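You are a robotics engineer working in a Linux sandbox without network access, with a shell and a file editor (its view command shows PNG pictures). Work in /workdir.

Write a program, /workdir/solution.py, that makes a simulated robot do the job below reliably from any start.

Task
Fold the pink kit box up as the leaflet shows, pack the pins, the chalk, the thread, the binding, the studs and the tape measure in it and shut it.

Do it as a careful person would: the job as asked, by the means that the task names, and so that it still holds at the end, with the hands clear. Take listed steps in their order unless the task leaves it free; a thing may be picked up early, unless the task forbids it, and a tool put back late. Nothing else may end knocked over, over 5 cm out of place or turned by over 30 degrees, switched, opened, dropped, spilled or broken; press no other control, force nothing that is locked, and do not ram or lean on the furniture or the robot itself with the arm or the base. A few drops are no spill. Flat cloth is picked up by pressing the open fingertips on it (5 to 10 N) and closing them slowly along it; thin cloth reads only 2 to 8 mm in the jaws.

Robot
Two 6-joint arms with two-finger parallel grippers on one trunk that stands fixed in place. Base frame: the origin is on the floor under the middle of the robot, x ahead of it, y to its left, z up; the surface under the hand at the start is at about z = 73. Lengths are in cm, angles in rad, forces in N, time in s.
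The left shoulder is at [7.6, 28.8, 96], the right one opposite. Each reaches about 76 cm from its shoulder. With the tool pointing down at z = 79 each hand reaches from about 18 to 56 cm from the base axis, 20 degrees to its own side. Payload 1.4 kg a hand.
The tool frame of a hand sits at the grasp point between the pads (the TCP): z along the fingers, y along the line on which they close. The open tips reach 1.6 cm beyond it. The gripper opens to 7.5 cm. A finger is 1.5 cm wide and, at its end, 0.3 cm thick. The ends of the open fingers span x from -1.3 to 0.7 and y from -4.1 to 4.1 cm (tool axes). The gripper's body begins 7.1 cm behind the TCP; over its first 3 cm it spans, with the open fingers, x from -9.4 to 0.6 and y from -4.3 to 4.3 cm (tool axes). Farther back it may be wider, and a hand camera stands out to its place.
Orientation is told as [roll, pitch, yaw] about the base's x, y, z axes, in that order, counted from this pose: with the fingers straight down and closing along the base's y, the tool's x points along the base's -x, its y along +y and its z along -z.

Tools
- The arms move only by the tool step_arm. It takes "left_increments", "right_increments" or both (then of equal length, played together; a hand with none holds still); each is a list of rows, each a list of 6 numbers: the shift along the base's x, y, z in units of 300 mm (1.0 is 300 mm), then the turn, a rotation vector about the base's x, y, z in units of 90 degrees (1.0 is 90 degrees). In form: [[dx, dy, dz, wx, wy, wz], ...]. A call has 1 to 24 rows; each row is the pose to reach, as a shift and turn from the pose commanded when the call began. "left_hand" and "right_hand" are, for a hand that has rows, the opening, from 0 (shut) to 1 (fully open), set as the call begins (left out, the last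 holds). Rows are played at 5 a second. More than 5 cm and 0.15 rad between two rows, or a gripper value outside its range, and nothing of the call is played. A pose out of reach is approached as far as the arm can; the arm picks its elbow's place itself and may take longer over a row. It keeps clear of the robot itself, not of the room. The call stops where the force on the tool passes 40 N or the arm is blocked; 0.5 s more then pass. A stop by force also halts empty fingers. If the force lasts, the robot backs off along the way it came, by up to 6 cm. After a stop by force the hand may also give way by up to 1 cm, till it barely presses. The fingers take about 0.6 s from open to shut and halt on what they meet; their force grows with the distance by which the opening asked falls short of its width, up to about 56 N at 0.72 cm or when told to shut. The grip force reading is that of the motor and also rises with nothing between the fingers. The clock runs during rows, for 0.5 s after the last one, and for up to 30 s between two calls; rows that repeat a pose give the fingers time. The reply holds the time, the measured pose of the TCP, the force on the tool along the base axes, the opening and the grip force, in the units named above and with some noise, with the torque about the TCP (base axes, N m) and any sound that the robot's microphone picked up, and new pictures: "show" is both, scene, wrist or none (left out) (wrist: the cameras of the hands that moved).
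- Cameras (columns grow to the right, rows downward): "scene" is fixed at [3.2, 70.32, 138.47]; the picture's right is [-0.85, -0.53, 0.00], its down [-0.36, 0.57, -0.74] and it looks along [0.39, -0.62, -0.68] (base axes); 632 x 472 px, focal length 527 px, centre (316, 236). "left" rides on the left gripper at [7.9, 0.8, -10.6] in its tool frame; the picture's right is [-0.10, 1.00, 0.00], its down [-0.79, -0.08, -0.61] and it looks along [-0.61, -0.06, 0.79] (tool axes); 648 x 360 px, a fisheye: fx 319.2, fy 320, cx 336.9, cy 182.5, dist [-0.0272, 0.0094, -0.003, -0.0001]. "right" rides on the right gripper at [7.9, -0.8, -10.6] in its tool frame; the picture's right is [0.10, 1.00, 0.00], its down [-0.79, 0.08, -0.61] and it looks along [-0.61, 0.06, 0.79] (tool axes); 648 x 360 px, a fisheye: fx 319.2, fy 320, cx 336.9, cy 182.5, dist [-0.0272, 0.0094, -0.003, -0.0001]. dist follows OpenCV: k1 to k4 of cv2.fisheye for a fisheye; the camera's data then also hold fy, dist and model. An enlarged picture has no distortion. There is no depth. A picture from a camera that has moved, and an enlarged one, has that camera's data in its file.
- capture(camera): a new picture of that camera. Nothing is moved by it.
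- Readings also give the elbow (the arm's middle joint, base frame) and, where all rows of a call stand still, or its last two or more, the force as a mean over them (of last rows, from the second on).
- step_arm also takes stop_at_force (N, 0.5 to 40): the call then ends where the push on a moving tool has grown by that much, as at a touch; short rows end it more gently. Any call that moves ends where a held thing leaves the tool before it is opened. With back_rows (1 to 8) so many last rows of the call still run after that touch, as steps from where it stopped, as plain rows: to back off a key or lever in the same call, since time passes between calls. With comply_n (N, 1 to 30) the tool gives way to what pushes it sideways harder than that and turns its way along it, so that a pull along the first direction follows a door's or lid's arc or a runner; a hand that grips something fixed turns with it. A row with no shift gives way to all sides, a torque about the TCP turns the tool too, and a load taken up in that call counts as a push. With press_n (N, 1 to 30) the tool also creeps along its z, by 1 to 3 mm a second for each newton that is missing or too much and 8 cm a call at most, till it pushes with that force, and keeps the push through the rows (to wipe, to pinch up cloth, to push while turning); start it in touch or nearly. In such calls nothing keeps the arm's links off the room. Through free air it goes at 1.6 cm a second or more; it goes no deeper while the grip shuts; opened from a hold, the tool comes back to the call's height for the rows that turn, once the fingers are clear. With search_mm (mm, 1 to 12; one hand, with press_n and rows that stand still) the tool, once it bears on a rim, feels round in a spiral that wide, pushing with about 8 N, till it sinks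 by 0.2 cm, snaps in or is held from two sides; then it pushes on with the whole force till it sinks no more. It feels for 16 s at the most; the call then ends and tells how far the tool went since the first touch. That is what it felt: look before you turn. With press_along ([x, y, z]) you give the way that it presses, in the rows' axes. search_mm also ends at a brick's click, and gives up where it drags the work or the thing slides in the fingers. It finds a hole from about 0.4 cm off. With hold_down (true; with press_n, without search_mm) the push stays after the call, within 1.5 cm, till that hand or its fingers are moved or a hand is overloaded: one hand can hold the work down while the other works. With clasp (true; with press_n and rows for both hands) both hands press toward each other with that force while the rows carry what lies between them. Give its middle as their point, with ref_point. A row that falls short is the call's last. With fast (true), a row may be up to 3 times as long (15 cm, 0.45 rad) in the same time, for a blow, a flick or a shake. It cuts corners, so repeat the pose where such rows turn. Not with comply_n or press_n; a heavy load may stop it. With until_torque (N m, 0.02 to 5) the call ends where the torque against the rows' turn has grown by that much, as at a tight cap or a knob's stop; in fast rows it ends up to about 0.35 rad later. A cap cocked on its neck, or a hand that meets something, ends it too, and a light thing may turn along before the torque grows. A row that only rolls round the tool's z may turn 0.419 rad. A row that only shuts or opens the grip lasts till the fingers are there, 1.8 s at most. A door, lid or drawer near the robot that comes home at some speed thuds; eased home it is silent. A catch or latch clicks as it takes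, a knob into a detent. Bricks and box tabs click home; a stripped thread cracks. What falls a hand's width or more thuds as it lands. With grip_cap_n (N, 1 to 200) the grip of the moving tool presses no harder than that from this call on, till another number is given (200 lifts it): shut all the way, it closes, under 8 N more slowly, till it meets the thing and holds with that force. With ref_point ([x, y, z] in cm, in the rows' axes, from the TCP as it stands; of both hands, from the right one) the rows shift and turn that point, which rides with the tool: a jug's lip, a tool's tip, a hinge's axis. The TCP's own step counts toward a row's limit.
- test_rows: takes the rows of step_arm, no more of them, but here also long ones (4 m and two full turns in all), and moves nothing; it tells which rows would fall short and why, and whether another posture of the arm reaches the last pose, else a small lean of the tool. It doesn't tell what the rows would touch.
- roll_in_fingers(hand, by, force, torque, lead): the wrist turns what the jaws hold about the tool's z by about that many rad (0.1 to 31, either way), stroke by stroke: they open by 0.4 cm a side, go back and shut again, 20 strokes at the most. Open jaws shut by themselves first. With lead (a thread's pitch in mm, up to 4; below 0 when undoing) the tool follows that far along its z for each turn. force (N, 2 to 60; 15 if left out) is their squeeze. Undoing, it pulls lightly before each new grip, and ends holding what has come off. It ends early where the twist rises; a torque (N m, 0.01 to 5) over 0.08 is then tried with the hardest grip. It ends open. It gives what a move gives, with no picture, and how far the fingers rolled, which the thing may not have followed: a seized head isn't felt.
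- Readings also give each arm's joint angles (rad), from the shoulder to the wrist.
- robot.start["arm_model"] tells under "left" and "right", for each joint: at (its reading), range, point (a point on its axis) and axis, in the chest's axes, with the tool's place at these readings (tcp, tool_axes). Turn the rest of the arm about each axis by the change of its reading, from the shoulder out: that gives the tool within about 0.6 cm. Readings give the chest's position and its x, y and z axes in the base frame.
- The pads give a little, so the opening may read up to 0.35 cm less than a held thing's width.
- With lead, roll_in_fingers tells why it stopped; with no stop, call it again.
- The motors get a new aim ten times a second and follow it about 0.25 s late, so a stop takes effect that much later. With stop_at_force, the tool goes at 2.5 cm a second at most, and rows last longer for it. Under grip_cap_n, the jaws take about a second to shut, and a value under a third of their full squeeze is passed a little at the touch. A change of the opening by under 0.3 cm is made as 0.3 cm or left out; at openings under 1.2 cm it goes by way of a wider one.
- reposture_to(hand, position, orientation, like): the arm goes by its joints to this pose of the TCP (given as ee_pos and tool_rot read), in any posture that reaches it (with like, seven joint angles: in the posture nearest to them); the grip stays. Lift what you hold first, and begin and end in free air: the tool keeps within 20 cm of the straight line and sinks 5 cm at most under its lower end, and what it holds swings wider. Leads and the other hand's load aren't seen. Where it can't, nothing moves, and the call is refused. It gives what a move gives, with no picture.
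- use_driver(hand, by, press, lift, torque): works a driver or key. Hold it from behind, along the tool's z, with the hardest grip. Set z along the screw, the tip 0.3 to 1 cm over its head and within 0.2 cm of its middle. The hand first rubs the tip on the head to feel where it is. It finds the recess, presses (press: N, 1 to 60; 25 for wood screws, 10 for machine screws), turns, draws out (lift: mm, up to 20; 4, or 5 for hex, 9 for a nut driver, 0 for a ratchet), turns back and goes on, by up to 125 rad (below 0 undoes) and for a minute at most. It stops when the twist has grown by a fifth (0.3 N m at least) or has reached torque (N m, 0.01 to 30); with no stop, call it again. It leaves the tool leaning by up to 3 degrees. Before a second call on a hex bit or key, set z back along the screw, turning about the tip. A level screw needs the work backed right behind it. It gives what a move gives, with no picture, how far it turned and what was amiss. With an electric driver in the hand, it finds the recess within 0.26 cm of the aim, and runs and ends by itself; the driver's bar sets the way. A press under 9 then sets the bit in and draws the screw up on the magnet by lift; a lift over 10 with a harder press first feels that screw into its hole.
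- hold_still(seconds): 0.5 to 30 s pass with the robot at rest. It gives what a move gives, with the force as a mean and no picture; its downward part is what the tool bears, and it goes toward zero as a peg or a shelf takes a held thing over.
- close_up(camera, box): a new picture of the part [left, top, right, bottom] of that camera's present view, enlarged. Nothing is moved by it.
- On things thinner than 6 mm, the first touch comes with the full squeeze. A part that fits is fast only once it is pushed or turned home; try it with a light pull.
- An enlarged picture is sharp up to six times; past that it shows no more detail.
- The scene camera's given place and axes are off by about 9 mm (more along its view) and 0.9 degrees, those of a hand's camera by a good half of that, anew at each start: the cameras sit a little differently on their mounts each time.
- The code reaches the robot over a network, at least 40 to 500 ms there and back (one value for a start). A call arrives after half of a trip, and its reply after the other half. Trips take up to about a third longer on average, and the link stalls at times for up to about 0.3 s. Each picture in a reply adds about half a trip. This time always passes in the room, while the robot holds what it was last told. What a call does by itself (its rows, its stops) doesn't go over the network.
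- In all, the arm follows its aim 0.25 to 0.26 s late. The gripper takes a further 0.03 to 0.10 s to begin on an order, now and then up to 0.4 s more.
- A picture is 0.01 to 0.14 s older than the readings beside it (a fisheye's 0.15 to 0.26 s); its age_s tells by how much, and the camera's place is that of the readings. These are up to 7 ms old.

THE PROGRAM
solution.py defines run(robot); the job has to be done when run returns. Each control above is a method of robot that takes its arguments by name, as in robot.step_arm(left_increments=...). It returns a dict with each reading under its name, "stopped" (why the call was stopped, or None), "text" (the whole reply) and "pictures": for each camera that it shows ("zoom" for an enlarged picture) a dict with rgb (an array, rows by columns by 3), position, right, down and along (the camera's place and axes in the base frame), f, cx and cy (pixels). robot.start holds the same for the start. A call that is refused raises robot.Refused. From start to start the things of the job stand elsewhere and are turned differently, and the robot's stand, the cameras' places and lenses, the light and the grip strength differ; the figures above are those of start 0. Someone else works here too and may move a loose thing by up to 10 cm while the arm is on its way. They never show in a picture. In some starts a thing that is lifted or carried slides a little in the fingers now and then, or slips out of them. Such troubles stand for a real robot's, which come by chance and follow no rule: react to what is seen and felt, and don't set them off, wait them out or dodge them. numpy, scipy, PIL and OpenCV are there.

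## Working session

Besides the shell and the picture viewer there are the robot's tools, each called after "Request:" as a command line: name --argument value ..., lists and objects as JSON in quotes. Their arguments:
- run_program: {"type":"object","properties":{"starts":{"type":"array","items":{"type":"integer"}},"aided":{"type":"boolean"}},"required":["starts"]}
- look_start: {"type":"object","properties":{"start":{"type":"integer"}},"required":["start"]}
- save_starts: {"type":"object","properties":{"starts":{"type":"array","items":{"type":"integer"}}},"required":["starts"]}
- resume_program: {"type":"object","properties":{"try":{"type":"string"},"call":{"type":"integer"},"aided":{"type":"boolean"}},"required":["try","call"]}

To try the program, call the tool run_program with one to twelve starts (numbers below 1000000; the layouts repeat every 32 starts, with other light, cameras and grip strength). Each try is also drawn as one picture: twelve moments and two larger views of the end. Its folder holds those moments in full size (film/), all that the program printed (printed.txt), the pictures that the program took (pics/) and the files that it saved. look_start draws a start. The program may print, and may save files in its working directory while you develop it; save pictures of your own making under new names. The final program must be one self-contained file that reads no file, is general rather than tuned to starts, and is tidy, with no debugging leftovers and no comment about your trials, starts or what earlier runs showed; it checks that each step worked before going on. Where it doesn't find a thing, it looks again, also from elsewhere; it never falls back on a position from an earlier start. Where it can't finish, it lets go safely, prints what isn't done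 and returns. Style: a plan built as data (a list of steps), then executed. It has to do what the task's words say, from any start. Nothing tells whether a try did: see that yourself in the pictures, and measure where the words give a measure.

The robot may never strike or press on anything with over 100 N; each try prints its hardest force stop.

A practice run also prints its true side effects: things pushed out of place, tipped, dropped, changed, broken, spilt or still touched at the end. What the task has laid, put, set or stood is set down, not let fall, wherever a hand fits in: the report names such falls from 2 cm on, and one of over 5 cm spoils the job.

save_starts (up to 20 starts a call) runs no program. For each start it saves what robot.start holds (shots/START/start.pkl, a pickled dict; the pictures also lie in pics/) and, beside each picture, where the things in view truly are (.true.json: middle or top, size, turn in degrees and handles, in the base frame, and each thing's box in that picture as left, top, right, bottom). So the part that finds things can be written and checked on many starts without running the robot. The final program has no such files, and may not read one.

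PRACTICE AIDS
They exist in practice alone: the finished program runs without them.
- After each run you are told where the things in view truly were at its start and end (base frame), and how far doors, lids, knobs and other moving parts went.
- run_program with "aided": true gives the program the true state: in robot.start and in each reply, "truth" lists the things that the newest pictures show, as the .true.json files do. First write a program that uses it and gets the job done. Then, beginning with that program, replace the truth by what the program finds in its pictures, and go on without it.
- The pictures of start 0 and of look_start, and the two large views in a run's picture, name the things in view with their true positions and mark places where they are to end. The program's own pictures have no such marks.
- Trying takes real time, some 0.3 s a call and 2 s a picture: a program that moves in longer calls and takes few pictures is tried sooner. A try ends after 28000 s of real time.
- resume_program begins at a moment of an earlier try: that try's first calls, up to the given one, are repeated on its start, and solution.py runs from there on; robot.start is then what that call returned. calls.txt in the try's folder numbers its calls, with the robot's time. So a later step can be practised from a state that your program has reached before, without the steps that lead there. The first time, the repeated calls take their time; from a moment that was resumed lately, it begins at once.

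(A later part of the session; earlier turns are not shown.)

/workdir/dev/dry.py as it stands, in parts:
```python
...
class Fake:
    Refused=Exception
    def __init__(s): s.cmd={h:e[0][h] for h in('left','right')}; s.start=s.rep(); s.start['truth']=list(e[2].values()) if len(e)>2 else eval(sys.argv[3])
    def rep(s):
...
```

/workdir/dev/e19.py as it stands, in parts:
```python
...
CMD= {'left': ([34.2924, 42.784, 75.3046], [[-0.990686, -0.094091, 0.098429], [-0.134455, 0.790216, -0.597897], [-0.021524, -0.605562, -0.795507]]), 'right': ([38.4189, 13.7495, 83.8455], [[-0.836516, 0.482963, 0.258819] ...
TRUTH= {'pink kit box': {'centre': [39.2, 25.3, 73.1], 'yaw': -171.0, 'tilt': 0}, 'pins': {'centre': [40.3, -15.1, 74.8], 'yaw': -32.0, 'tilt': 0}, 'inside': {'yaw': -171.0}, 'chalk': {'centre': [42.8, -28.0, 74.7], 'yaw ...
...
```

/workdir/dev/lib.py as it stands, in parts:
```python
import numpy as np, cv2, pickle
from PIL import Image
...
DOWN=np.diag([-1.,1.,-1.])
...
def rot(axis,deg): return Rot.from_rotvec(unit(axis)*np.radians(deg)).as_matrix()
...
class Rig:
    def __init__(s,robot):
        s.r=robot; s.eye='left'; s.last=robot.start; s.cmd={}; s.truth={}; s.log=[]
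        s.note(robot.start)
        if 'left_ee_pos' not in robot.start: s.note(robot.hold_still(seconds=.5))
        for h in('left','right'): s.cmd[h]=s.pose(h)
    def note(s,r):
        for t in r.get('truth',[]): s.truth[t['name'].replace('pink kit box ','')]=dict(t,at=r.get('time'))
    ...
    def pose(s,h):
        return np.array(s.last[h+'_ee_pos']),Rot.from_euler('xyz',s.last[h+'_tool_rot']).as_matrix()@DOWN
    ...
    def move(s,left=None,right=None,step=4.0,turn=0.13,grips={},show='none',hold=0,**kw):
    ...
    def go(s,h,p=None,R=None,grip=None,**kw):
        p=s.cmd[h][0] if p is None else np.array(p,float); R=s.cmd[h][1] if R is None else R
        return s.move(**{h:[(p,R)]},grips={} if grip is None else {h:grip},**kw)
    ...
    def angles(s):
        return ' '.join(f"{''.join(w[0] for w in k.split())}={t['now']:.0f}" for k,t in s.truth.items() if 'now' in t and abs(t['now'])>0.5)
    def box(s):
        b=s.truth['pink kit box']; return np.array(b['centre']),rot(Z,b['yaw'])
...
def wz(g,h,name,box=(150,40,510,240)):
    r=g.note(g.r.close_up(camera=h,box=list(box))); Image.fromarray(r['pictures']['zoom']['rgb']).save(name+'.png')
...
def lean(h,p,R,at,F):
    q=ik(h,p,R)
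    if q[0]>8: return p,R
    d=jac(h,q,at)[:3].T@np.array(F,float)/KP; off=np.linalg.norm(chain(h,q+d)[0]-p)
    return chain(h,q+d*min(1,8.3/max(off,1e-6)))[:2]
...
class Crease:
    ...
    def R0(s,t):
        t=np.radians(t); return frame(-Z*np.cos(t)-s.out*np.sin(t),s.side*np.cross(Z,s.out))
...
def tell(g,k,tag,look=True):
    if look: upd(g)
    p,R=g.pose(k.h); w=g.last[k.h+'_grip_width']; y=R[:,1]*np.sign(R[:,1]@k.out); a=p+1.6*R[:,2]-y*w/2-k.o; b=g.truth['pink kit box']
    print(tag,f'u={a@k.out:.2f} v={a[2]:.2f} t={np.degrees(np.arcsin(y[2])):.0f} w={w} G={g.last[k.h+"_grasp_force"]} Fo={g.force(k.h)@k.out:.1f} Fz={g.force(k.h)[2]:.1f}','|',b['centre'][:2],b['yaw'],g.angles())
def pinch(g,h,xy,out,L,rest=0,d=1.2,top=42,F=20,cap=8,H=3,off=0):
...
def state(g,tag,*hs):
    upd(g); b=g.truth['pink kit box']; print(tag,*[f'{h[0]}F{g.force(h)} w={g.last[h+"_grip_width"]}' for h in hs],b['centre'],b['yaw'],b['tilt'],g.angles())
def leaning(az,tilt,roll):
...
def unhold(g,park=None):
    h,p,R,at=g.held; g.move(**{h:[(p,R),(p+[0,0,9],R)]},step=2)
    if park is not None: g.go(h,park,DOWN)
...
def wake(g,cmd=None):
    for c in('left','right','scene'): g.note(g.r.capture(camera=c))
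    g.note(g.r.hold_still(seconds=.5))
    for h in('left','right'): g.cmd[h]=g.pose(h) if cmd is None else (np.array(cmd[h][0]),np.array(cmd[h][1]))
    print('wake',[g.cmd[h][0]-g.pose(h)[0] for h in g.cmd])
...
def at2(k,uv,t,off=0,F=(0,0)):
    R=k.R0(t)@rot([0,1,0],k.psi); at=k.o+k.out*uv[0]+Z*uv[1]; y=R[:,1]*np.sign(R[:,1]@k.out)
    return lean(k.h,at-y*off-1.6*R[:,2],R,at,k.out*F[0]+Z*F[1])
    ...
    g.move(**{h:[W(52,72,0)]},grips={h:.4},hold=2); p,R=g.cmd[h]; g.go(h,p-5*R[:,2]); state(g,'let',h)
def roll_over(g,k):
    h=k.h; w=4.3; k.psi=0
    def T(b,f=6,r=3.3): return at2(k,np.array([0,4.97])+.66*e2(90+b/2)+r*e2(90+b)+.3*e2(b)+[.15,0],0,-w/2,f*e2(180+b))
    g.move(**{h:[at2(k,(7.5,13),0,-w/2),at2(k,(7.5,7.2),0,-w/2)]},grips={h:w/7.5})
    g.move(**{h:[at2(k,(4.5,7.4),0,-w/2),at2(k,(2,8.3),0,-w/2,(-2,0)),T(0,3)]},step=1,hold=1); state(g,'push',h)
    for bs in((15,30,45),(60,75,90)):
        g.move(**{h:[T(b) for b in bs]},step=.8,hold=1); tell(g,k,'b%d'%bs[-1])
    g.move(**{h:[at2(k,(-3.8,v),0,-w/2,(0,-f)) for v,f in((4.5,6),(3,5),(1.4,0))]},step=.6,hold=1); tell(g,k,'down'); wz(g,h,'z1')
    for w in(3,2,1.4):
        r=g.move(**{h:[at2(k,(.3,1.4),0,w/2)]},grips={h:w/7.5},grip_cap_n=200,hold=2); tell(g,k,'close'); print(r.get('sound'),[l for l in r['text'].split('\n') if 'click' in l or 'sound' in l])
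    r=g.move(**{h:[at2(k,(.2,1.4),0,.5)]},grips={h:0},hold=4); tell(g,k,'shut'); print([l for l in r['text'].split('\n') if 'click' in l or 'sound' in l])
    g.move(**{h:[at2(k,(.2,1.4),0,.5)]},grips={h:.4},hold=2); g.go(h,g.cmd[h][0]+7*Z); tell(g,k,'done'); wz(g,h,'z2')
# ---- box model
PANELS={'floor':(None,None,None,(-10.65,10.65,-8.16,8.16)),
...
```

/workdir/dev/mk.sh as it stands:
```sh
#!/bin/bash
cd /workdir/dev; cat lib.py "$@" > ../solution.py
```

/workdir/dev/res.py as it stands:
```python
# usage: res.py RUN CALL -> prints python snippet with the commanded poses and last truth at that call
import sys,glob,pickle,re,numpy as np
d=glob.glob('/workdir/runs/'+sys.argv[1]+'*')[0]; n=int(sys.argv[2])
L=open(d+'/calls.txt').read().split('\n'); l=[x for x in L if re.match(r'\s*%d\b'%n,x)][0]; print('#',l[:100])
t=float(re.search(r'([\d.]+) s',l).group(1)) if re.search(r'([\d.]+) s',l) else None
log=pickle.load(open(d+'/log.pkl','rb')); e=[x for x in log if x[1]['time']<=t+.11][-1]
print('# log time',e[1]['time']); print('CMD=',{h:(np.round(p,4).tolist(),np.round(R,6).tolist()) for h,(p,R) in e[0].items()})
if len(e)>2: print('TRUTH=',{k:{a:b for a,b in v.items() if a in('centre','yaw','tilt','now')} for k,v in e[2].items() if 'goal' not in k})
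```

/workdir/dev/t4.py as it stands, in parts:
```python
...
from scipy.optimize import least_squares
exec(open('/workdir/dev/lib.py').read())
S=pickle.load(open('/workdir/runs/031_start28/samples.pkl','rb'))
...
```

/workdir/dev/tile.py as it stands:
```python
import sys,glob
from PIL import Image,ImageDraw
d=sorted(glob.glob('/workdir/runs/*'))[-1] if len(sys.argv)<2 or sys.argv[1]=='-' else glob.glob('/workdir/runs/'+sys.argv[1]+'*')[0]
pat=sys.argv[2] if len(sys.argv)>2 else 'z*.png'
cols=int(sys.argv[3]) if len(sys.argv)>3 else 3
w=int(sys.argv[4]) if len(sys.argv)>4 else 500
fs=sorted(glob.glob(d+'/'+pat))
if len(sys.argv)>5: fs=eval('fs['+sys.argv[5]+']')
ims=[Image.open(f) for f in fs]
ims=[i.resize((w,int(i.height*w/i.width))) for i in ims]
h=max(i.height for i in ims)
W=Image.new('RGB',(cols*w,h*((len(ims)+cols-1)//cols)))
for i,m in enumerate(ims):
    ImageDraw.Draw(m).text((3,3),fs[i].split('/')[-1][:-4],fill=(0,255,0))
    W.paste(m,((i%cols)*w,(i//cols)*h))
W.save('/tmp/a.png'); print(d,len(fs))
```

```bash
cd /workdir; python3 - <<'E'
s=open('/workdir/dev/lib.py').read()
s=s.replace("""print(tag,f'u={a@k.out:.2f}""","""print(g.last['time'],tag,f'u={a@k.out:.2f}""").replace("""b=g.truth['pink kit box']; print(tag,*[""","""b=g.truth['pink kit box']; print(g.last['time'],tag,*[""")
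s=s.replace("""if 'now' in t and abs(t['now'])>0.5)""","""if 'now' in t and abs(t['now'])>0.5 and (not hasattr(s,'only') or any(o in k for o in s.only)))""")
a=s.index('def roll_over'); b=s.index('# ---- box model')
s=s[:a]+'''def roll_over(g,k):
    h=k.h; w=3.9; k.psi=0
    g.move(**{h:[at2(k,(7.5,13),0,-w/2),at2(k,(7.5,7.2),0,-w/2)]},grips={h:w/7.5})
    g.move(**{h:[at2(k,(4.5,7.4),0,-w/2),at2(k,(2,8),0,-w/2,(-2,0)),at2(k,(0,8),0,-w/2,(-3,0)),at2(k,(-1.2,7.6),0,-w/2,(-4,-2))]},step=1,hold=1); tell(g,k,'push')
    g.move(**{h:[at2(k,(-2.1,6.5),0,-w/2,(-2,-5)),at2(k,(-2.3,5),0,-w/2,(0,-6))]},step=.8,hold=1); tell(g,k,'flat')
    for u,v,w in((-2.3,3.8,3.4),(-1.9,3,2.7),(-1.3,2.2,1.9),(-.8,1.8,0)):
        g.move(**{h:[at2(k,(u,v),0,-max(w,1)/2,(0,-6 if w else -3))]},grips={h:w/7.5},grip_cap_n=200,step=.4,hold=2); tell(g,k,'close')
    wz(g,h,'z1')
    g.move(**{h:[at2(k,(-.8,1.6),0,-.5,(0,-12))]},hold=3,step=.5); tell(g,k,'press')
    g.move(**{h:[at2(k,(-.8,1.8),0,-.5)]},hold=1)
    g.move(**{h:[at2(k,(-.8,1.8),0,-.5)]},grips={h:.35},hold=2); tell(g,k,'open'); g.go(h,g.cmd[h][0]+7*Z); tell(g,k,'done'); wz(g,h,'z2')
'''+s[b:]
open('/workdir/dev/lib.py','w').write(s)
E
sed -n '186,198p' runs/038*/calls.txt; python3 - <<'E'
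import pickle
for c,r,T in pickle.load(open('/workdir/runs/038_start28/log.pkl','rb')): print(r['time'],r['left_grip_width'],T['front wall']['now'],end=' | ')
E
```

```text
186 377.3 s step_arm
187 380.4 s step_arm
188 380.5 s capture
189 382.3 s step_arm
190 382.4 s capture
191 384.5 s step_arm
192 384.6 s capture
193 387.6 s step_arm
194 387.7 s capture
195 387.8 s close_up
196 389.4 s step_arm
197 389.4 s capture
198 390.7 s step_arm
353.3 0.21 -0.0 | 354.3 0.21 -0.0 | 358.7 0.21 -0.0 | 362.2 0.21 90.5 | 373.2 0.2 56.3 | 374.6 3.0 51.2 | 375.6 3.0 51.2 | 377.3 4.3 51.2 | 380.4 4.29 84.6 | 382.3 4.28 90.5 | 384.5 4.32 90.3 | 387.6 4.29 83.7 | 389.4 4.13 84.5 | 390.7 4.12 84.1 | 392.0 4.12 83.7 | 393.8 4.12 83.3 | 395.1 4.12 83.2 | 396.1 4.2 76.6 | 399.3 4.11 76.3 | 
```

```bash
cd /workdir; cat > dev/go.sh <<'E'
#!/bin/bash
# go.sh RUN CALL body.py : builds a resume experiment
cd /workdir; (python3 dev/res.py $1 $2; echo "def begin(g): g.truth={**TRUTH,**g.truth}; wake(g,CMD)"; cat dev/$3) > dev/_e.py; dev/mk.sh _e.py; python3 dev/dry.py $1 $2 | grep -i "limit\|quit\|error\|no way\|margin\|holder\|cpu" | cut -c1-200
E
chmod +x dev/go.sh; cat > dev/e20.py <<'E'
def main(g):
    begin(g); g.only=('wall','side')
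    c,B=g.box(); c[2]=73; out=B@[0,-1,0]; k=Crease('left',c+B@[0,-8.16,0]+1*np.cross(Z,out),out,1,0)
    roll_over(g,k)
    p,R=g.pose('right'); g.held='right',p,R,p; unhold(g); state(g,'end')
E
dev/go.sh 038 185 e20.py
```

```text
Traceback (most recent call last):
  File "/workdir/dev/dry.py", line 19, in <module>
    t0=time.time(); ns['run'](Fake()); print('cpu',round(time.time()-t0,1))
                    ~~~~~~~~~^^^^^^^^
  File "<string>", line 15, in run
  File "<string>", line 20, in __init__
  File "<string>", line 24, in note
KeyError: 'name'
```

Request:
resume_program --try "038_start28" --call 185 --aided true

```text
start 28: the program ran to its end; ended at 402 s after 28 calls; force stops 0; side effects: none; picture: runs/039_start28/film.png
truly, at the start (base frame, cm): pink kit box middle [32.7, 8.0, 73.1], turned -87.0 degrees; pins middle [40.3, -15.1, 74.8], turned -32.0 degrees; pink kit box inside top [32.9, 8.1, 73.3], turned -87.0 degrees; chalk middle [42.8, -28.0, 74.7], turned -42.0 degrees; thread middle [29.7, -29.7, 74.8], turned -28.0 degrees; binding middle [37.5, -35.3, 74.8], turned -39.0 degrees; studs middle [48.1, -20.7, 74.8], turned -36.0 degrees; tape measure middle [35.2, -22.5, 74.8], turned -36.0 degrees; pink kit box front wall middle [22.2, 7.4, 73.1], turned to -0.0 degrees (shut 90.0, open 0.0); pink kit box right front ear middle [22.8, -5.6, 73.1], turned to -0.0 degrees (shut 90.0, open 0.0); small work board middle [38.9, -25.2, 73.4], turned -36.0 degrees; pink kit box right side middle [33.5, -5.0, 73.1], turned to 0.0 degrees (shut 90.0, open 0.0); pink kit box wall top middle [19.4, 7.3, 73.1], turned to -0.0 degrees (shut 90.0, open 0.0); pink kit box inner wall middle [16.7, 7.1, 73.1], turned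 to -0.0 degrees (shut 90.0, open 0.0); pink kit box back wall middle [43.3, 8.7, 73.1], turned to -0.0 degrees (shut 90.0, open 0.0); pink kit box right back ear middle [44.0, -4.4, 73.1], turned to 0.0 degrees (shut 90.0, open 0.0)
truly, at the end (base frame, cm): pink kit box middle [39.4, 25.2, 73.1], turned -170.0 degrees; pins middle [40.3, -15.1, 74.8], turned -32.0 degrees; pink kit box inside top [39.4, 25.0, 73.3], turned -170.0 degrees; chalk middle [42.8, -28.0, 74.7], turned -42.0 degrees; thread middle [29.7, -29.7, 74.8], turned -28.0 degrees; binding middle [37.5, -35.3, 74.8], turned -39.0 degrees; studs middle [48.1, -20.7, 74.8], turned -36.0 degrees; tape measure middle [35.2, -22.5, 74.8], turned -36.0 degrees; pink kit box inner wall middle [37.9, 34.2, 78.7], turned to 72.7 degrees (shut 90.0, open 0.0); pink kit box wall top middle [37.5, 36.2, 77.3], turned to 27.6 degrees (shut 90.0, open 0.0); pink kit box front wall middle [37.8, 34.7, 75.1], turned to 52.2 degrees (shut 90.0, open 0.0); pink kit box right front ear middle [30.3, 31.6, 75.7], turned to 89.1 degrees (shut 90.0, open 0.0); pink kit box back wall middle [41.1, 14.8, 73.2], turned to 0.1 degrees (shut 90.0, open 0.0); pink kit box left front ear middle [45.9, 34.3, 75.8], turned to 88.2 degrees (shut 90.0, open 0.0); pink kit box right side middle [28.7, 23.4, 75.6], turned to 86.4 degrees (shut 90.0, open 0.0); pink kit box right back ear middle [30.1, 13.0, 75.5], turned to -7.8 degrees (shut 90.0, open 0.0)
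truly, parts that move: pink kit box front wall turns from 90 (shut) to 0 (open) degrees: -0 at the start, -0 to 90.6 on the way, 52.2 at the end; pink kit box right front ear turns from 90 (shut) to 0 (open) degrees: -0 at the start, -0 to 90.1 on the way, 89.1 at the end; pink kit box right side turns from 90 (shut) to 0 (open) degrees: 0 at the start, 0 to 87.6 on the way, 86.4 at the end; pink kit box wall top turns from 90 (shut) to 0 (open) degrees: -0 at the start, -1.7 to 55 on the way, 27.6 at the end; pink kit box inner wall turns from 90 (shut) to 0 (open) degrees: -0 at the start, -0 to 128.9 on the way, 72.7 at the end; pink kit box back wall turns from 90 (shut) to 0 (open) degrees: -0 at the start, -0 to 0.1 on the way, 0.1 at the end; pink kit box right back ear turns from 90 (shut) to 0 (open) degrees: 0 at the start, -7.9 to 0 on the way, -7.8 at the end; pink kit box left front ear turns from 90 (shut) to 0 (open) degrees: 88 at the start, 88 to 90.3 on the way, 88.2 at the end
wake [array([-0.04,  0.17,  0.02]), array([-2.61, -4.54, -6.68])]
382.2 push u=-1.63 v=7.68 t=-1 w=3.87 G=0.0 Fo=4.6 Fz=1.6 | [39.4, 25.2] -170.0 rs=86 fw=90 wt=8 iw=33 ls=86
384.4 flat u=-2.57 v=5.36 t=-1 w=3.91 G=0.7 Fo=-0.0 Fz=6.6 | [39.4, 25.2] -170.0 rs=86 fw=90 wt=14 iw=77 ls=86
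386.4 close u=-2.38 v=4.07 t=-1 w=3.41 G=0.3 Fo=0.3 Fz=6.9 | [39.4, 25.2] -170.0 rs=86 fw=90 wt=13 iw=107 ls=86
388.0 close u=-2.18 v=3.08 t=-1 w=2.72 G=0.3 Fo=-0.1 Fz=6.5 | [39.4, 25.2] -170.0 rs=86 fw=90 wt=11 iw=125 ls=86
389.8 close u=-1.58 v=2.99 t=-0 w=2.03 G=15.2 Fo=-0.3 Fz=10.6 | [39.4, 25.2] -170.0 rs=86 fw=90 wt=16 iw=129 ls=86
391.8 close u=-0.85 v=2.95 t=0 w=1.26 G=48.8 Fo=-0.3 Fz=9.6 | [39.4, 25.2] -170.0 rs=87 fw=90 wt=38 iw=127 ls=86
394.3 press u=-0.49 v=2.78 t=1 w=0.83 G=50.5 Fo=-1.0 Fz=18.6 | [39.4, 25.2] -170.0 rs=88 fw=91 wt=54 iw=123 ls=86
397.3 open u=-1.68 v=3.02 t=0 w=2.63 G=0.8 Fo=-0.8 Fz=1.4 | [39.4, 25.2] -170.0 rs=88 fw=88 wt=41 iw=106 ls=86
398.5 done u=-1.71 v=8.68 t=0 w=2.62 G=0.0 Fo=0.6 Fz=-1.2 | [39.4, 25.2] -170.0 rs=86 fw=52 wt=28 iw=73 ls=86
401.7 end [39.4, 25.2, 73.1] -170.0 0 rs=86 fw=52 wt=28 iw=73 ls=86
```

```bash
cd /workdir
sed -i "s/s.start\['truth'\]=list(e\[2\].values())/s.start['truth']=[dict(v,name=k) for k,v in e[2].items()]/" dev/dry.py
python3 - <<'E'
s=open('/workdir/dev/lib.py').read()
a=s.index("    wz(g,h,'z1')\n    g.move(**{h:[at2(k,(-.8,1.6)"); b=s.index('# ---- box model')
s=s[:a]+'''    for v,F in((1.0,8),(1.0,16),(1.0,26)):
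        g.move(**{h:[at2(k,(-1.1,max(v,g.pose(h)[0][2]-74.6)),0,-.75)]},grips={h:1.5/7.5},hold=2)
        g.move(**{h:[at2(k,(-1.1,v),0,-.75,(0,-4))]},hold=1,step=.6); tell(g,k,'deeper')
        g.move(**{h:[at2(k,(-.8,v),0,-.5,(0,-4))]},grips={h:0},hold=5); tell(g,k,'squeeze')
        g.move(**{h:[at2(k,(-.8,v),0,-.5,(0,-F))]},hold=3,step=.5); tell(g,k,'press')
        g.move(**{h:[at2(k,(-.8,v),0,-.5)]},hold=1)
    wz(g,h,'z1')
    g.move(**{h:[at2(k,(-.8,1),0,-.5)]},grips={h:.35},hold=2); tell(g,k,'open')
'''+s[b:]
open('/workdir/dev/lib.py','w').write(s)
E
dev/go.sh 038 185 e20.py
```

```text
cpu 0.1
```

Request:
resume_program --try "038_start28" --call 185 --aided true

```text
start 28: the program ran to its end; ended at 423 s after 46 calls; force stops 0; side effects: kit box front is still touched; kit box inner is still touched; picture: runs/040_start28/film.png
truly, at the start (base frame, cm): pink kit box middle [32.7, 8.0, 73.1], turned -87.0 degrees; pins middle [40.3, -15.1, 74.8], turned -32.0 degrees; pink kit box inside top [32.9, 8.1, 73.3], turned -87.0 degrees; chalk middle [42.8, -28.0, 74.7], turned -42.0 degrees; thread middle [29.7, -29.7, 74.8], turned -28.0 degrees; binding middle [37.5, -35.3, 74.8], turned -39.0 degrees; studs middle [48.1, -20.7, 74.8], turned -36.0 degrees; tape measure middle [35.2, -22.5, 74.8], turned -36.0 degrees; pink kit box front wall middle [22.2, 7.4, 73.1], turned to -0.0 degrees (shut 90.0, open 0.0); pink kit box right front ear middle [22.8, -5.6, 73.1], turned to -0.0 degrees (shut 90.0, open 0.0); small work board middle [38.9, -25.2, 73.4], turned -36.0 degrees; pink kit box right side middle [33.5, -5.0, 73.1], turned to 0.0 degrees (shut 90.0, open 0.0); pink kit box wall top middle [19.4, 7.3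, 73.1], turned to -0.0 degrees (shut 90.0, open 0.0); pink kit box inner wall middle [16.7, 7.1, 73.1], turned to -0.0 degrees (shut 90.0, open 0.0); pink kit box back wall middle [43.3, 8.7, 73.1], turned to -0.0 degrees (shut 90.0, open 0.0); pink kit box right back ear middle [44.0, -4.4, 73.1], turned to 0.0 degrees (shut 90.0, open 0.0)
truly, at the end (base frame, cm): pink kit box middle [39.3, 25.6, 73.1], turned -170.0 degrees; pins middle [40.3, -15.1, 74.8], turned -32.0 degrees; pink kit box inside top [39.3, 25.4, 73.3], turned -170.0 degrees; chalk middle [42.8, -28.0, 74.7], turned -42.0 degrees; thread middle [29.7, -29.7, 74.8], turned -28.0 degrees; binding middle [37.5, -35.3, 74.8], turned -39.0 degrees; studs middle [48.1, -20.7, 74.8], turned -36.0 degrees; tape measure middle [35.2, -22.5, 74.8], turned -36.0 degrees; pink kit box inner wall middle [38.2, 32.2, 76.3], turned to 108.2 degrees (shut 90.0, open 0.0); pink kit box front wall middle [37.9, 33.7, 75.6], turned to 88.4 degrees (shut 90.0, open 0.0); pink kit box wall top middle [38.0, 33.5, 78.2], turned to 46.3 degrees (shut 90.0, open 0.0); pink kit box right front ear middle [30.3, 32.0, 75.7], turned to 89.5 degrees (shut 90.0, open 0.0); pink kit box back wall middle [41.1, 15.2, 73.1], turned to 0.0 degrees (shut 90.0, open 0.0); pink kit box right side middle [28.7, 23.8, 75.6], turned to 88.0 degrees (shut 90.0, open 0.0); pink kit box right back ear middle [30.1, 13.4, 75.5], turned to -7.8 degrees (shut 90.0, open 0.0); pink kit box left side middle [49.9, 27.4, 75.6], turned to 87.9 degrees (shut 90.0, open 0.0)
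truly, parts that move: pink kit box front wall turns from 90 (shut) to 0 (open) degrees: -0 at the start, -0 to 90.6 on the way, 88.4 at the end; pink kit box right front ear turns from 90 (shut) to 0 (open) degrees: -0 at the start, -0 to 90.1 on the way, 89.5 at the end; pink kit box right side turns from 90 (shut) to 0 (open) degrees: 0 at the start, 0 to 88.1 on the way, 88 at the end; pink kit box wall top turns from 90 (shut) to 0 (open) degrees: -0 at the start, -1.5 to 58.6 on the way, 46.3 at the end; pink kit box inner wall turns from 90 (shut) to 0 (open) degrees: -0 at the start, -0 to 129.5 on the way, 108.2 at the end; pink kit box back wall turns from 90 (shut) to 0 (open) degrees: -0 at the start, -0 to 0.1 on the way, 0 at the end; pink kit box right back ear turns from 90 (shut) to 0 (open) degrees: 0 at the start, -7.8 to 0 on the way, -7.8 at the end; pink kit box left side turns from 90 (shut) to 0 (open) degrees: 85.7 at the start, 85.7 to 87.9 on the way, 87.9 at the end
wake [array([-0.03,  0.16,  0.03]), array([-2.61, -4.55, -6.69])]
382.2 push u=-1.64 v=7.68 t=-1 w=3.87 G=0.1 Fo=4.3 Fz=0.9 | [39.4, 25.2] -170.0 rs=86 fw=90 wt=8 iw=33 ls=86
384.4 flat u=-2.58 v=5.38 t=-1 w=3.91 G=0.2 Fo=0.3 Fz=6.8 | [39.4, 25.2] -170.0 rs=86 fw=90 wt=14 iw=77 ls=86
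386.4 close u=-2.37 v=4.10 t=-1 w=3.41 G=0.1 Fo=0.3 Fz=6.8 | [39.4, 25.2] -170.0 rs=86 fw=90 wt=13 iw=107 ls=86
388.0 close u=-2.23 v=3.21 t=-1 w=2.73 G=1.0 Fo=0.3 Fz=6.6 | [39.4, 25.2] -170.0 rs=86 fw=89 wt=11 iw=123 ls=86
389.9 close u=-1.53 v=3.13 t=-0 w=2.01 G=14.2 Fo=-0.4 Fz=10.7 | [39.4, 25.2] -170.0 rs=86 fw=90 wt=15 iw=130 ls=86
391.8 close u=-0.99 v=3.09 t=0 w=1.34 G=30.6 Fo=0.0 Fz=10.1 | [39.4, 25.2] -170.0 rs=87 fw=90 wt=34 iw=126 ls=86
395.4 deeper u=-1.16 v=2.76 t=-0 w=1.55 G=6.8 Fo=0.9 Fz=13.1 | [39.4, 25.2] -170.0 rs=87 fw=90 wt=33 iw=126 ls=86
397.9 squeeze u=-0.47 v=2.56 t=1 w=0.84 G=49.7 Fo=-0.4 Fz=13.1 | [39.4, 25.2] -170.0 rs=88 fw=91 wt=54 iw=124 ls=86
399.7 press u=-0.44 v=2.51 t=1 w=0.83 G=50.1 Fo=-1.3 Fz=17.2 | [39.4, 25.2] -170.0 rs=88 fw=91 wt=56 iw=123 ls=86
403.7 deeper u=-0.99 v=1.77 t=0 w=1.38 G=3.6 Fo=0.2 Fz=7.9 | [39.4, 25.2] -170.0 rs=88 fw=90 wt=48 iw=122 ls=86
405.6 squeeze u=-0.44 v=1.74 t=1 w=0.84 G=44.8 Fo=-1.3 Fz=6.8 | [39.4, 25.2] -170.0 rs=88 fw=91 wt=57 iw=122 ls=86
407.8 press u=-0.43 v=1.58 t=1 w=0.83 G=45.6 Fo=-1.2 Fz=19.1 | [39.4, 25.2] -170.0 rs=88 fw=91 wt=58 iw=121 ls=86
411.5 deeper u=-1.03 v=1.48 t=1 w=1.42 G=2.7 Fo=0.0 Fz=5.0 | [39.4, 25.2] -170.0 rs=88 fw=90 wt=49 iw=121 ls=86
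413.5 squeeze u=-0.43 v=1.39 t=1 w=0.84 G=44.6 Fo=-1.4 Fz=5.0 | [39.4, 25.2] -170.0 rs=88 fw=91 wt=57 iw=122 ls=86
416.2 press u=-0.44 v=1.10 t=2 w=0.84 G=44.7 Fo=-0.9 Fz=26.3 | [39.4, 25.2] -170.0 rs=88 fw=90 wt=58 iw=121 ls=86
419.8 open u=-1.68 v=1.44 t=1 w=2.65 G=0.6 Fo=-1.3 Fz=0.8 | [39.4, 25.3] -170.0 rs=88 fw=89 wt=48 iw=111 ls=86
422.5 end [39.3, 25.6, 73.1] -170.0 0 rs=88 fw=88 wt=46 iw=108 ls=88
```

```bash
cd /workdir; python3 dev/tile.py - 'z*.png' 1 900; grep -n "sound\|click" runs/040*/printed.txt | head
```

```text
/workdir/runs/040_start28 1
```

View /tmp/a.png

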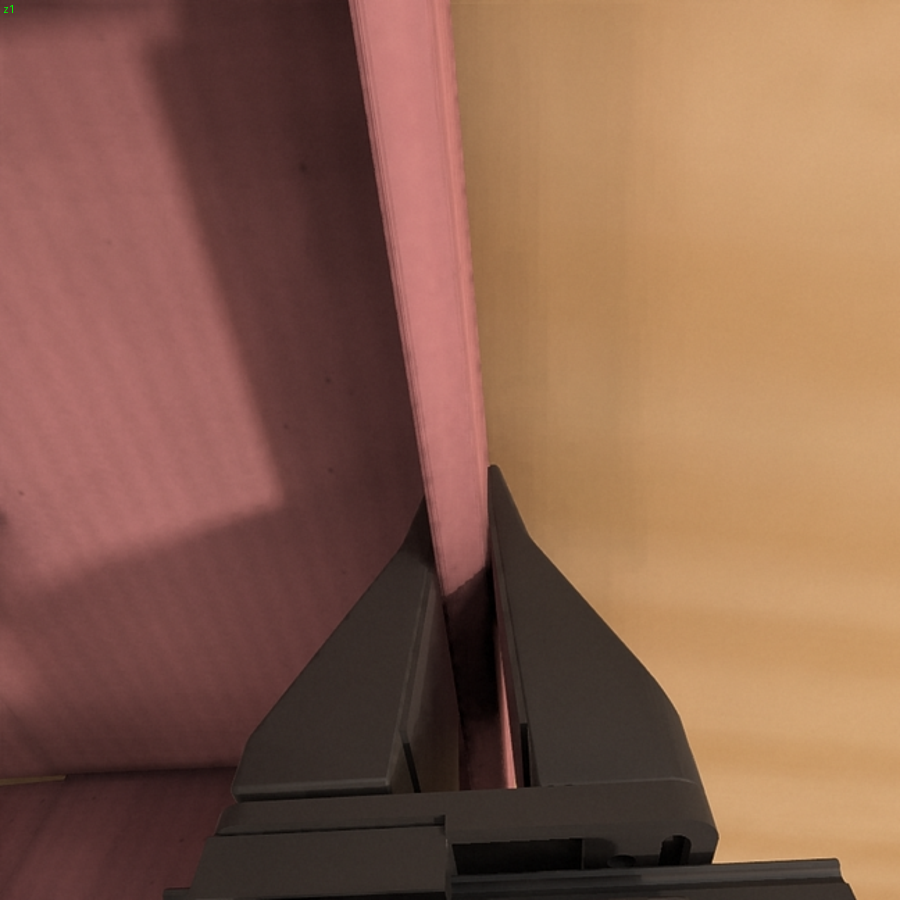

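```bash
cd /workdir; python3 - <<'E'
s=open('/workdir/dev/lib.py').read()
a=s.index("    for u,v,w in((-2.3,3.8,3.4)"); b=s.index('# ---- box model')
s=s[:a]+'''    for u,v,w in((-2.3,3.8,3.4),(-1.9,3,2.7),(-1.3,2.2,1.9),(-.8,2,0)):
        g.move(**{h:[at2(k,(u,v),0,-max(w,1)/2,(0,-6 if w else -3))]},grips={h:w/7.5},grip_cap_n=200,step=.4,hold=2 if w else 6); tell(g,k,'close')
    def P(v,b,F=0):
        R=k.R0(0)@rot([0,1,0],b); p=k.o-.33*k.out+Z*v-1.6*R[:,2]
        return lean(h,p,R,p-9.4*R[:,0]-6.6*R[:,2],-F*Z)
    g.move(**{h:[P(2.8,0)]},grips={h:1.15/7.5},hold=3); tell(g,k,'eased')
    g.move(**{h:[P(2.8,24)]},hold=1); tell(g,k,'pitched')
    for F in(5,12,20,28):
        g.move(**{h:[P(1.7,24,F)]},hold=3,step=.5); tell(g,k,'press%d'%F)
    g.move(**{h:[P(1.7,24,28)]},grips={h:0},hold=4); tell(g,k,'squeeze')
    g.move(**{h:[P(2.5,24)]},hold=1); tell(g,k,'up')
    g.move(**{h:[P(2.5,24)]},grips={h:.4},hold=2); tell(g,k,'open')
    g.move(**{h:[P(7,24)]}); tell(g,k,'done')
'''+s[b:]
open('/workdir/dev/lib.py','w').write(s)
print(np.nan) if 0 else None
exec(s)
R=DOWN@rot([0,1,0],24); print('corner',(R@[-9.4,0,-8.2]))
E
sed -i 's/+1\*np.cross/+5*np.cross/' dev/e20.py; dev/go.sh 038 185 e20.py
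```

```text
corner [11.92  0.    3.67]
cpu 0.1
```

Request:
resume_program --try "038_start28" --call 185 --aided true

```text
start 28: the program ran to its end; ended at 397 s after 22 calls; force stops 0; side effects: kit box front is still touched; kit box inner is still touched; picture: runs/041_start28/film.png
truly, at the start (base frame, cm): pink kit box middle [32.7, 8.0, 73.1], turned -87.0 degrees; pins middle [40.3, -15.1, 74.8], turned -32.0 degrees; pink kit box inside top [32.9, 8.1, 73.3], turned -87.0 degrees; chalk middle [42.8, -28.0, 74.7], turned -42.0 degrees; thread middle [29.7, -29.7, 74.8], turned -28.0 degrees; binding middle [37.5, -35.3, 74.8], turned -39.0 degrees; studs middle [48.1, -20.7, 74.8], turned -36.0 degrees; tape measure middle [35.2, -22.5, 74.8], turned -36.0 degrees; pink kit box front wall middle [22.2, 7.4, 73.1], turned to -0.0 degrees (shut 90.0, open 0.0); pink kit box right front ear middle [22.8, -5.6, 73.1], turned to -0.0 degrees (shut 90.0, open 0.0); small work board middle [38.9, -25.2, 73.4], turned -36.0 degrees; pink kit box right side middle [33.5, -5.0, 73.1], turned to 0.0 degrees (shut 90.0, open 0.0); pink kit box wall top middle [19.4, 7.3, 73.1], turned to -0.0 degrees (shut 90.0, open 0.0); pink kit box inner wall middle [16.7, 7.1, 73.1], turned to -0.0 degrees (shut 90.0, open 0.0); pink kit box back wall middle [43.3, 8.7, 73.1], turned to -0.0 degrees (shut 90.0, open 0.0); pink kit box right back ear middle [44.0, -4.4, 73.1], turned to 0.0 degrees (shut 90.0, open 0.0)
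truly, at the end (base frame, cm): pink kit box middle [39.4, 25.2, 73.2], turned -170.0 degrees; pins middle [40.3, -15.1, 74.8], turned -32.0 degrees; pink kit box inside top [39.4, 25.1, 73.3], turned -170.0 degrees; chalk middle [42.8, -28.0, 74.7], turned -42.0 degrees; thread middle [29.7, -29.7, 74.8], turned -28.0 degrees; binding middle [37.5, -35.3, 74.8], turned -39.0 degrees; studs middle [48.1, -20.7, 74.8], turned -36.0 degrees; pink kit box wall top middle [38.0, 33.0, 78.2], turned to 43.8 degrees (shut 90.0, open 0.0); pink kit box inner wall middle [38.2, 32.3, 76.1], turned to 122.9 degrees (shut 90.0, open 0.0); pink kit box front wall middle [38.0, 33.3, 75.6], turned to 90.4 degrees (shut 90.0, open 0.0); pink kit box back wall middle [41.1, 14.8, 73.1], turned to 0.0 degrees (shut 90.0, open 0.0); pink kit box right side middle [28.8, 23.5, 75.6], turned to 87.6 degrees (shut 90.0, open 0.0); pink kit box left side middle [50.0, 27.0, 75.6], turned to 87.6 degrees (shut 90.0, open 0.0); pink kit box right back ear middle [30.2, 13.0, 75.5], turned to -7.8 degrees (shut 90.0, open 0.0); pink kit box left back ear middle [52.0, 16.7, 75.5], turned to -5.4 degrees (shut 90.0, open 0.0); pink kit box lid middle [42.8, 4.9, 73.1], turned to -0.0 degrees (shut 90.0, open 0.0)
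truly, parts that move: pink kit box front wall turns from 90 (shut) to 0 (open) degrees: -0 at the start, -0 to 90.6 on the way, 90.4 at the end; pink kit box right front ear turns from 90 (shut) to 0 (open) degrees: -0 at the start, -0 to 90.1 on the way, 89.9 at the end; pink kit box right side turns from 90 (shut) to 0 (open) degrees: 0 at the start, 0 to 87.6 on the way, 87.6 at the end; pink kit box wall top turns from 90 (shut) to 0 (open) degrees: -0 at the start, -1.5 to 43.8 on the way, 43.8 at the end; pink kit box inner wall turns from 90 (shut) to 0 (open) degrees: -0 at the start, -0 to 129.3 on the way, 122.9 at the end; pink kit box back wall turns from 90 (shut) to 0 (open) degrees: -0 at the start, -0 to 0.1 on the way, 0 at the end; pink kit box right back ear turns from 90 (shut) to 0 (open) degrees: 0 at the start, -7.8 to 0 on the way, -7.8 at the end; pink kit box left side turns from 90 (shut) to 0 (open) degrees: 85.7 at the start, 85.7 to 87.6 on the way, 87.6 at the end
wake [array([-0.03,  0.16,  0.03]), array([-2.61, -4.55, -6.69])]
382.2 push u=-1.61 v=7.70 t=-2 w=3.87 G=0.1 Fo=4.2 Fz=1.0 | [39.4, 25.2] -170.0 rs=86 fw=90 wt=8 iw=34 ls=86
384.2 flat u=-2.60 v=5.29 t=-1 w=3.9 G=0.0 Fo=1.0 Fz=7.4 | [39.4, 25.2] -170.0 rs=86 fw=90 wt=15 iw=79 ls=86
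386.3 close u=-2.35 v=4.01 t=-0 w=3.4 G=0.3 Fo=0.3 Fz=7.2 | [39.4, 25.2] -170.0 rs=86 fw=90 wt=13 iw=108 ls=86
388.0 close u=-2.15 v=3.20 t=-1 w=2.72 G=1.1 Fo=0.1 Fz=6.6 | [39.4, 25.2] -170.0 rs=86 fw=89 wt=12 iw=123 ls=86
389.8 close u=-1.53 v=3.09 t=-0 w=2.03 G=15.2 Fo=-0.2 Fz=12.0 | [39.4, 25.2] -170.0 rs=86 fw=90 wt=15 iw=129 ls=86
392.5 close u=-0.71 v=3.06 t=1 w=1.07 G=49.4 Fo=0.1 Fz=10.2 | [39.4, 25.2] -170.0 rs=87 fw=91 wt=43 iw=126 ls=87
394.1 eased u=-0.92 v=2.98 t=0 w=1.32 G=15.7 Fo=0.2 Fz=0.4 | [39.4, 25.2] -170.0 rs=88 fw=90 wt=39 iw=125 ls=88
395.8 pitched u=-0.78 v=3.04 t=0 w=1.22 G=10.3 Fo=0.5 Fz=-0.4 | [39.4, 25.2] -170.0 rs=88 fw=90 wt=43 iw=124 ls=88
STOP stopped in row 2 (left hand): the held thing left the tool; the commanded pose is now the measured one
QUIT
```

```bash
cd /workdir; python3 - <<'E'
s=open('/workdir/dev/lib.py').read()
s=s.replace("""                for h in('left','right'): s.cmd[h]=s.pose(h)
                raise Quit""","""                old=dict(s.cmd)
                for h in('left','right'): s.cmd[h]=s.pose(h)
                if 'held thing' not in r['stopped']: raise Quit
                for h in old:
                    if h not in ways: s.move(**{h:[old[h]]},step=1.5)
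                i=a+int(re.search(r'row (\\d+)',r['stopped']).group(1))-1
                return s.move(**{h:rows[h][i:] for h in ways},step=step,turn=turn,show=show,**kw)""").replace("import numpy as np, cv2, pickle","import numpy as np, cv2, pickle, re")
open('/workdir/dev/lib.py','w').write(s)
E
dev/go.sh 038 185 e20.py
```

```text
cpu 0.1
```

Request:
resume_program --try "038_start28" --call 185 --aided true

```text
start 28: the program ran to its end; ended at 420 s after 41 calls; force stops 0; side effects: none; picture: runs/042_start28/film.png
truly, at the start (base frame, cm): pink kit box middle [32.7, 8.0, 73.1], turned -87.0 degrees; pins middle [40.3, -15.1, 74.8], turned -32.0 degrees; pink kit box inside top [32.9, 8.1, 73.3], turned -87.0 degrees; chalk middle [42.8, -28.0, 74.7], turned -42.0 degrees; thread middle [29.7, -29.7, 74.8], turned -28.0 degrees; binding middle [37.5, -35.3, 74.8], turned -39.0 degrees; studs middle [48.1, -20.7, 74.8], turned -36.0 degrees; tape measure middle [35.2, -22.5, 74.8], turned -36.0 degrees; pink kit box front wall middle [22.2, 7.4, 73.1], turned to -0.0 degrees (shut 90.0, open 0.0); pink kit box right front ear middle [22.8, -5.6, 73.1], turned to -0.0 degrees (shut 90.0, open 0.0); small work board middle [38.9, -25.2, 73.4], turned -36.0 degrees; pink kit box right side middle [33.5, -5.0, 73.1], turned to 0.0 degrees (shut 90.0, open 0.0); pink kit box wall top middle [19.4, 7.3, 73.1], turned to -0.0 degrees (shut 90.0, open 0.0); pink kit box inner wall middle [16.7, 7.1, 73.1], turned to -0.0 degrees (shut 90.0, open 0.0); pink kit box back wall middle [43.3, 8.7, 73.1], turned to -0.0 degrees (shut 90.0, open 0.0); pink kit box right back ear middle [44.0, -4.4, 73.1], turned to 0.0 degrees (shut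 90.0, open 0.0)
truly, at the end (base frame, cm): pink kit box middle [39.3, 25.1, 73.1], turned -171.0 degrees; pins middle [40.3, -15.1, 74.8], turned -32.0 degrees; pink kit box inside top [39.4, 25.0, 73.3], turned -171.0 degrees; chalk middle [42.8, -28.0, 74.7], turned -42.0 degrees; thread middle [29.7, -29.7, 74.8], turned -28.0 degrees; binding middle [37.5, -35.3, 74.8], turned -39.0 degrees; studs middle [48.1, -20.7, 74.8], turned -36.0 degrees; tape measure middle [35.2, -22.5, 74.8], turned -36.0 degrees; pink kit box inner wall middle [37.9, 33.9, 78.3], turned to 73.0 degrees (shut 90.0, open 0.0); pink kit box right front ear middle [30.3, 31.6, 75.7], turned to 89.1 degrees (shut 90.0, open 0.0); pink kit box wall top middle [37.6, 36.1, 77.3], turned to 38.3 degrees (shut 90.0, open 0.0); pink kit box front wall middle [37.8, 34.7, 75.1], turned to 52.3 degrees (shut 90.0, open 0.0); pink kit box back wall middle [41.0, 14.7, 73.2], turned to 0.1 degrees (shut 90.0, open 0.0); pink kit box right side middle [28.7, 23.4, 75.6], turned to 86.4 degrees (shut 90.0, open 0.0); pink kit box right back ear middle [30.0, 13.0, 75.5], turned to -7.8 degrees (shut 90.0, open 0.0); pink kit box left front ear middle [45.9, 34.2, 75.8], turned to 88.2 degrees (shut 90.0, open 0.0)
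truly, parts that move: pink kit box front wall turns from 90 (shut) to 0 (open) degrees: -0 at the start, -0 to 90.6 on the way, 52.3 at the end; pink kit box right front ear turns from 90 (shut) to 0 (open) degrees: -0 at the start, -0 to 90.1 on the way, 89.1 at the end; pink kit box right side turns from 90 (shut) to 0 (open) degrees: 0 at the start, 0 to 88.3 on the way, 86.4 at the end; pink kit box wall top turns from 90 (shut) to 0 (open) degrees: -0 at the start, -1.5 to 70.8 on the way, 38.3 at the end; pink kit box inner wall turns from 90 (shut) to 0 (open) degrees: -0 at the start, -0 to 129 on the way, 73 at the end; pink kit box back wall turns from 90 (shut) to 0 (open) degrees: -0 at the start, -0 to 0.1 on the way, 0.1 at the end; pink kit box right back ear turns from 90 (shut) to 0 (open) degrees: 0 at the start, -7.8 to 0 on the way, -7.8 at the end; pink kit box left side turns from 90 (shut) to 0 (open) degrees: 85.7 at the start, 85.7 to 88.3 on the way, 85.8 at the end
wake [array([-0.03,  0.16,  0.03]), array([-2.61, -4.55, -6.69])]
382.2 push u=-1.64 v=7.70 t=-2 w=3.87 G=0.1 Fo=4.4 Fz=1.2 | [39.4, 25.2] -170.0 rs=86 fw=90 wt=9 iw=34 ls=86
384.2 flat u=-2.60 v=5.38 t=-1 w=3.9 G=0.0 Fo=0.6 Fz=6.6 | [39.4, 25.2] -170.0 rs=86 fw=90 wt=15 iw=78 ls=86
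386.3 close u=-2.36 v=3.98 t=-0 w=3.4 G=0.3 Fo=0.2 Fz=7.2 | [39.4, 25.2] -170.0 rs=86 fw=90 wt=13 iw=109 ls=86
388.0 close u=-2.17 v=3.15 t=-1 w=2.72 G=1.0 Fo=0.1 Fz=6.4 | [39.4, 25.2] -170.0 rs=86 fw=90 wt=11 iw=124 ls=86
389.8 close u=-1.50 v=3.05 t=-0 w=2.03 G=15.4 Fo=-0.5 Fz=12.3 | [39.4, 25.2] -170.0 rs=86 fw=90 wt=16 iw=129 ls=86
392.4 close u=-0.68 v=3.01 t=1 w=1.05 G=49.6 Fo=0.1 Fz=10.3 | [39.4, 25.2] -170.0 rs=87 fw=91 wt=45 iw=126 ls=87
394.6 eased u=-0.96 v=2.98 t=0 w=1.3 G=12.4 Fo=0.2 Fz=1.6 | [39.4, 25.2] -170.0 rs=88 fw=90 wt=40 iw=124 ls=87
396.3 pitched u=-0.74 v=3.02 t=0 w=1.24 G=9.3 Fo=0.4 Fz=0.8 | [39.4, 25.2] -170.0 rs=88 fw=90 wt=43 iw=124 ls=87
398.7 press5 u=-0.78 v=2.92 t=0 w=1.23 G=8.7 Fo=-0.2 Fz=9.3 | [39.4, 25.2] -170.0 rs=88 fw=90 wt=43 iw=124 ls=87
400.6 press12 u=-0.77 v=2.42 t=0 w=1.2 G=7.6 Fo=0.2 Fz=13.2 | [39.4, 25.2] -170.0 rs=88 fw=90 wt=48 iw=123 ls=87
402.8 press20 u=-0.73 v=1.95 t=0 w=1.19 G=6.8 Fo=0.4 Fz=18.8 | [39.4, 25.2] -170.0 rs=88 fw=90 wt=51 iw=121 ls=88
STOP stopped in row 7 (left hand): the held thing left the tool; the commanded pose is now the measured one
411.8 press28 u=-0.77 v=1.60 t=-0 w=1.23 G=4.9 Fo=0.2 Fz=28.0 | [39.3, 25.2] -171.0 rs=88 fw=89 wt=71 iw=103 ls=88
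413.5 squeeze u=-0.44 v=1.58 t=0 w=0.94 G=47.5 Fo=0.5 Fz=28.4 | [39.3, 25.2] -171.0 rs=88 fw=90 wt=70 iw=108 ls=88
414.8 up u=-0.41 v=2.15 t=1 w=0.88 G=44.5 Fo=-0.1 Fz=0.1 | [39.3, 25.2] -171.0 rs=88 fw=90 wt=70 iw=110 ls=88
416.4 open u=-1.99 v=2.40 t=-0 w=2.98 G=0.4 Fo=-0.2 Fz=0.7 | [39.3, 25.2] -171.0 rs=88 fw=88 wt=53 iw=98 ls=88
417.5 done u=-1.73 v=6.24 t=0 w=2.98 G=0.0 Fo=0.2 Fz=-1.8 | [39.3, 25.2] -171.0 rs=86 fw=52 wt=38 iw=73 ls=86
420.2 end [39.3, 25.1, 73.1] -171.0 0 rs=86 fw=52 wt=38 iw=73 ls=86
```

```bash
cd /workdir; python3 - <<'E'
s=open('/workdir/dev/lib.py').read()
a=s.index("    g.move(**{h:[P(2.8,0)]},grips={h:1.15/7.5}"); b=s.index('# ---- box model')
s=s[:a]+'''    g.move(**{h:[P(2.8,0)]},grips={h:0},grip_cap_n=12,hold=3); tell(g,k,'eased')
    g.move(**{h:[P(2.8,24)]},hold=1); tell(g,k,'pitched')
    for F,cap in((20,12),(28,8),(31,8),(31,5),(31,14),(31,8)):
        g.move(**{h:[P(1.5,24,F)]},grips={h:0},grip_cap_n=cap,hold=12,step=.5); tell(g,k,'press%d %d'%(F,cap))
    g.move(**{h:[P(2.5,24)]},hold=1); tell(g,k,'up')
    g.move(**{h:[P(2.5,24)]},grips={h:.4},hold=2); tell(g,k,'open')
    g.move(**{h:[P(7,24)]}); tell(g,k,'done')
'''+s[b:]
open('/workdir/dev/lib.py','w').write(s)
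E
dev/go.sh 038 185 e20.py
```

```text
cpu 0.1
```

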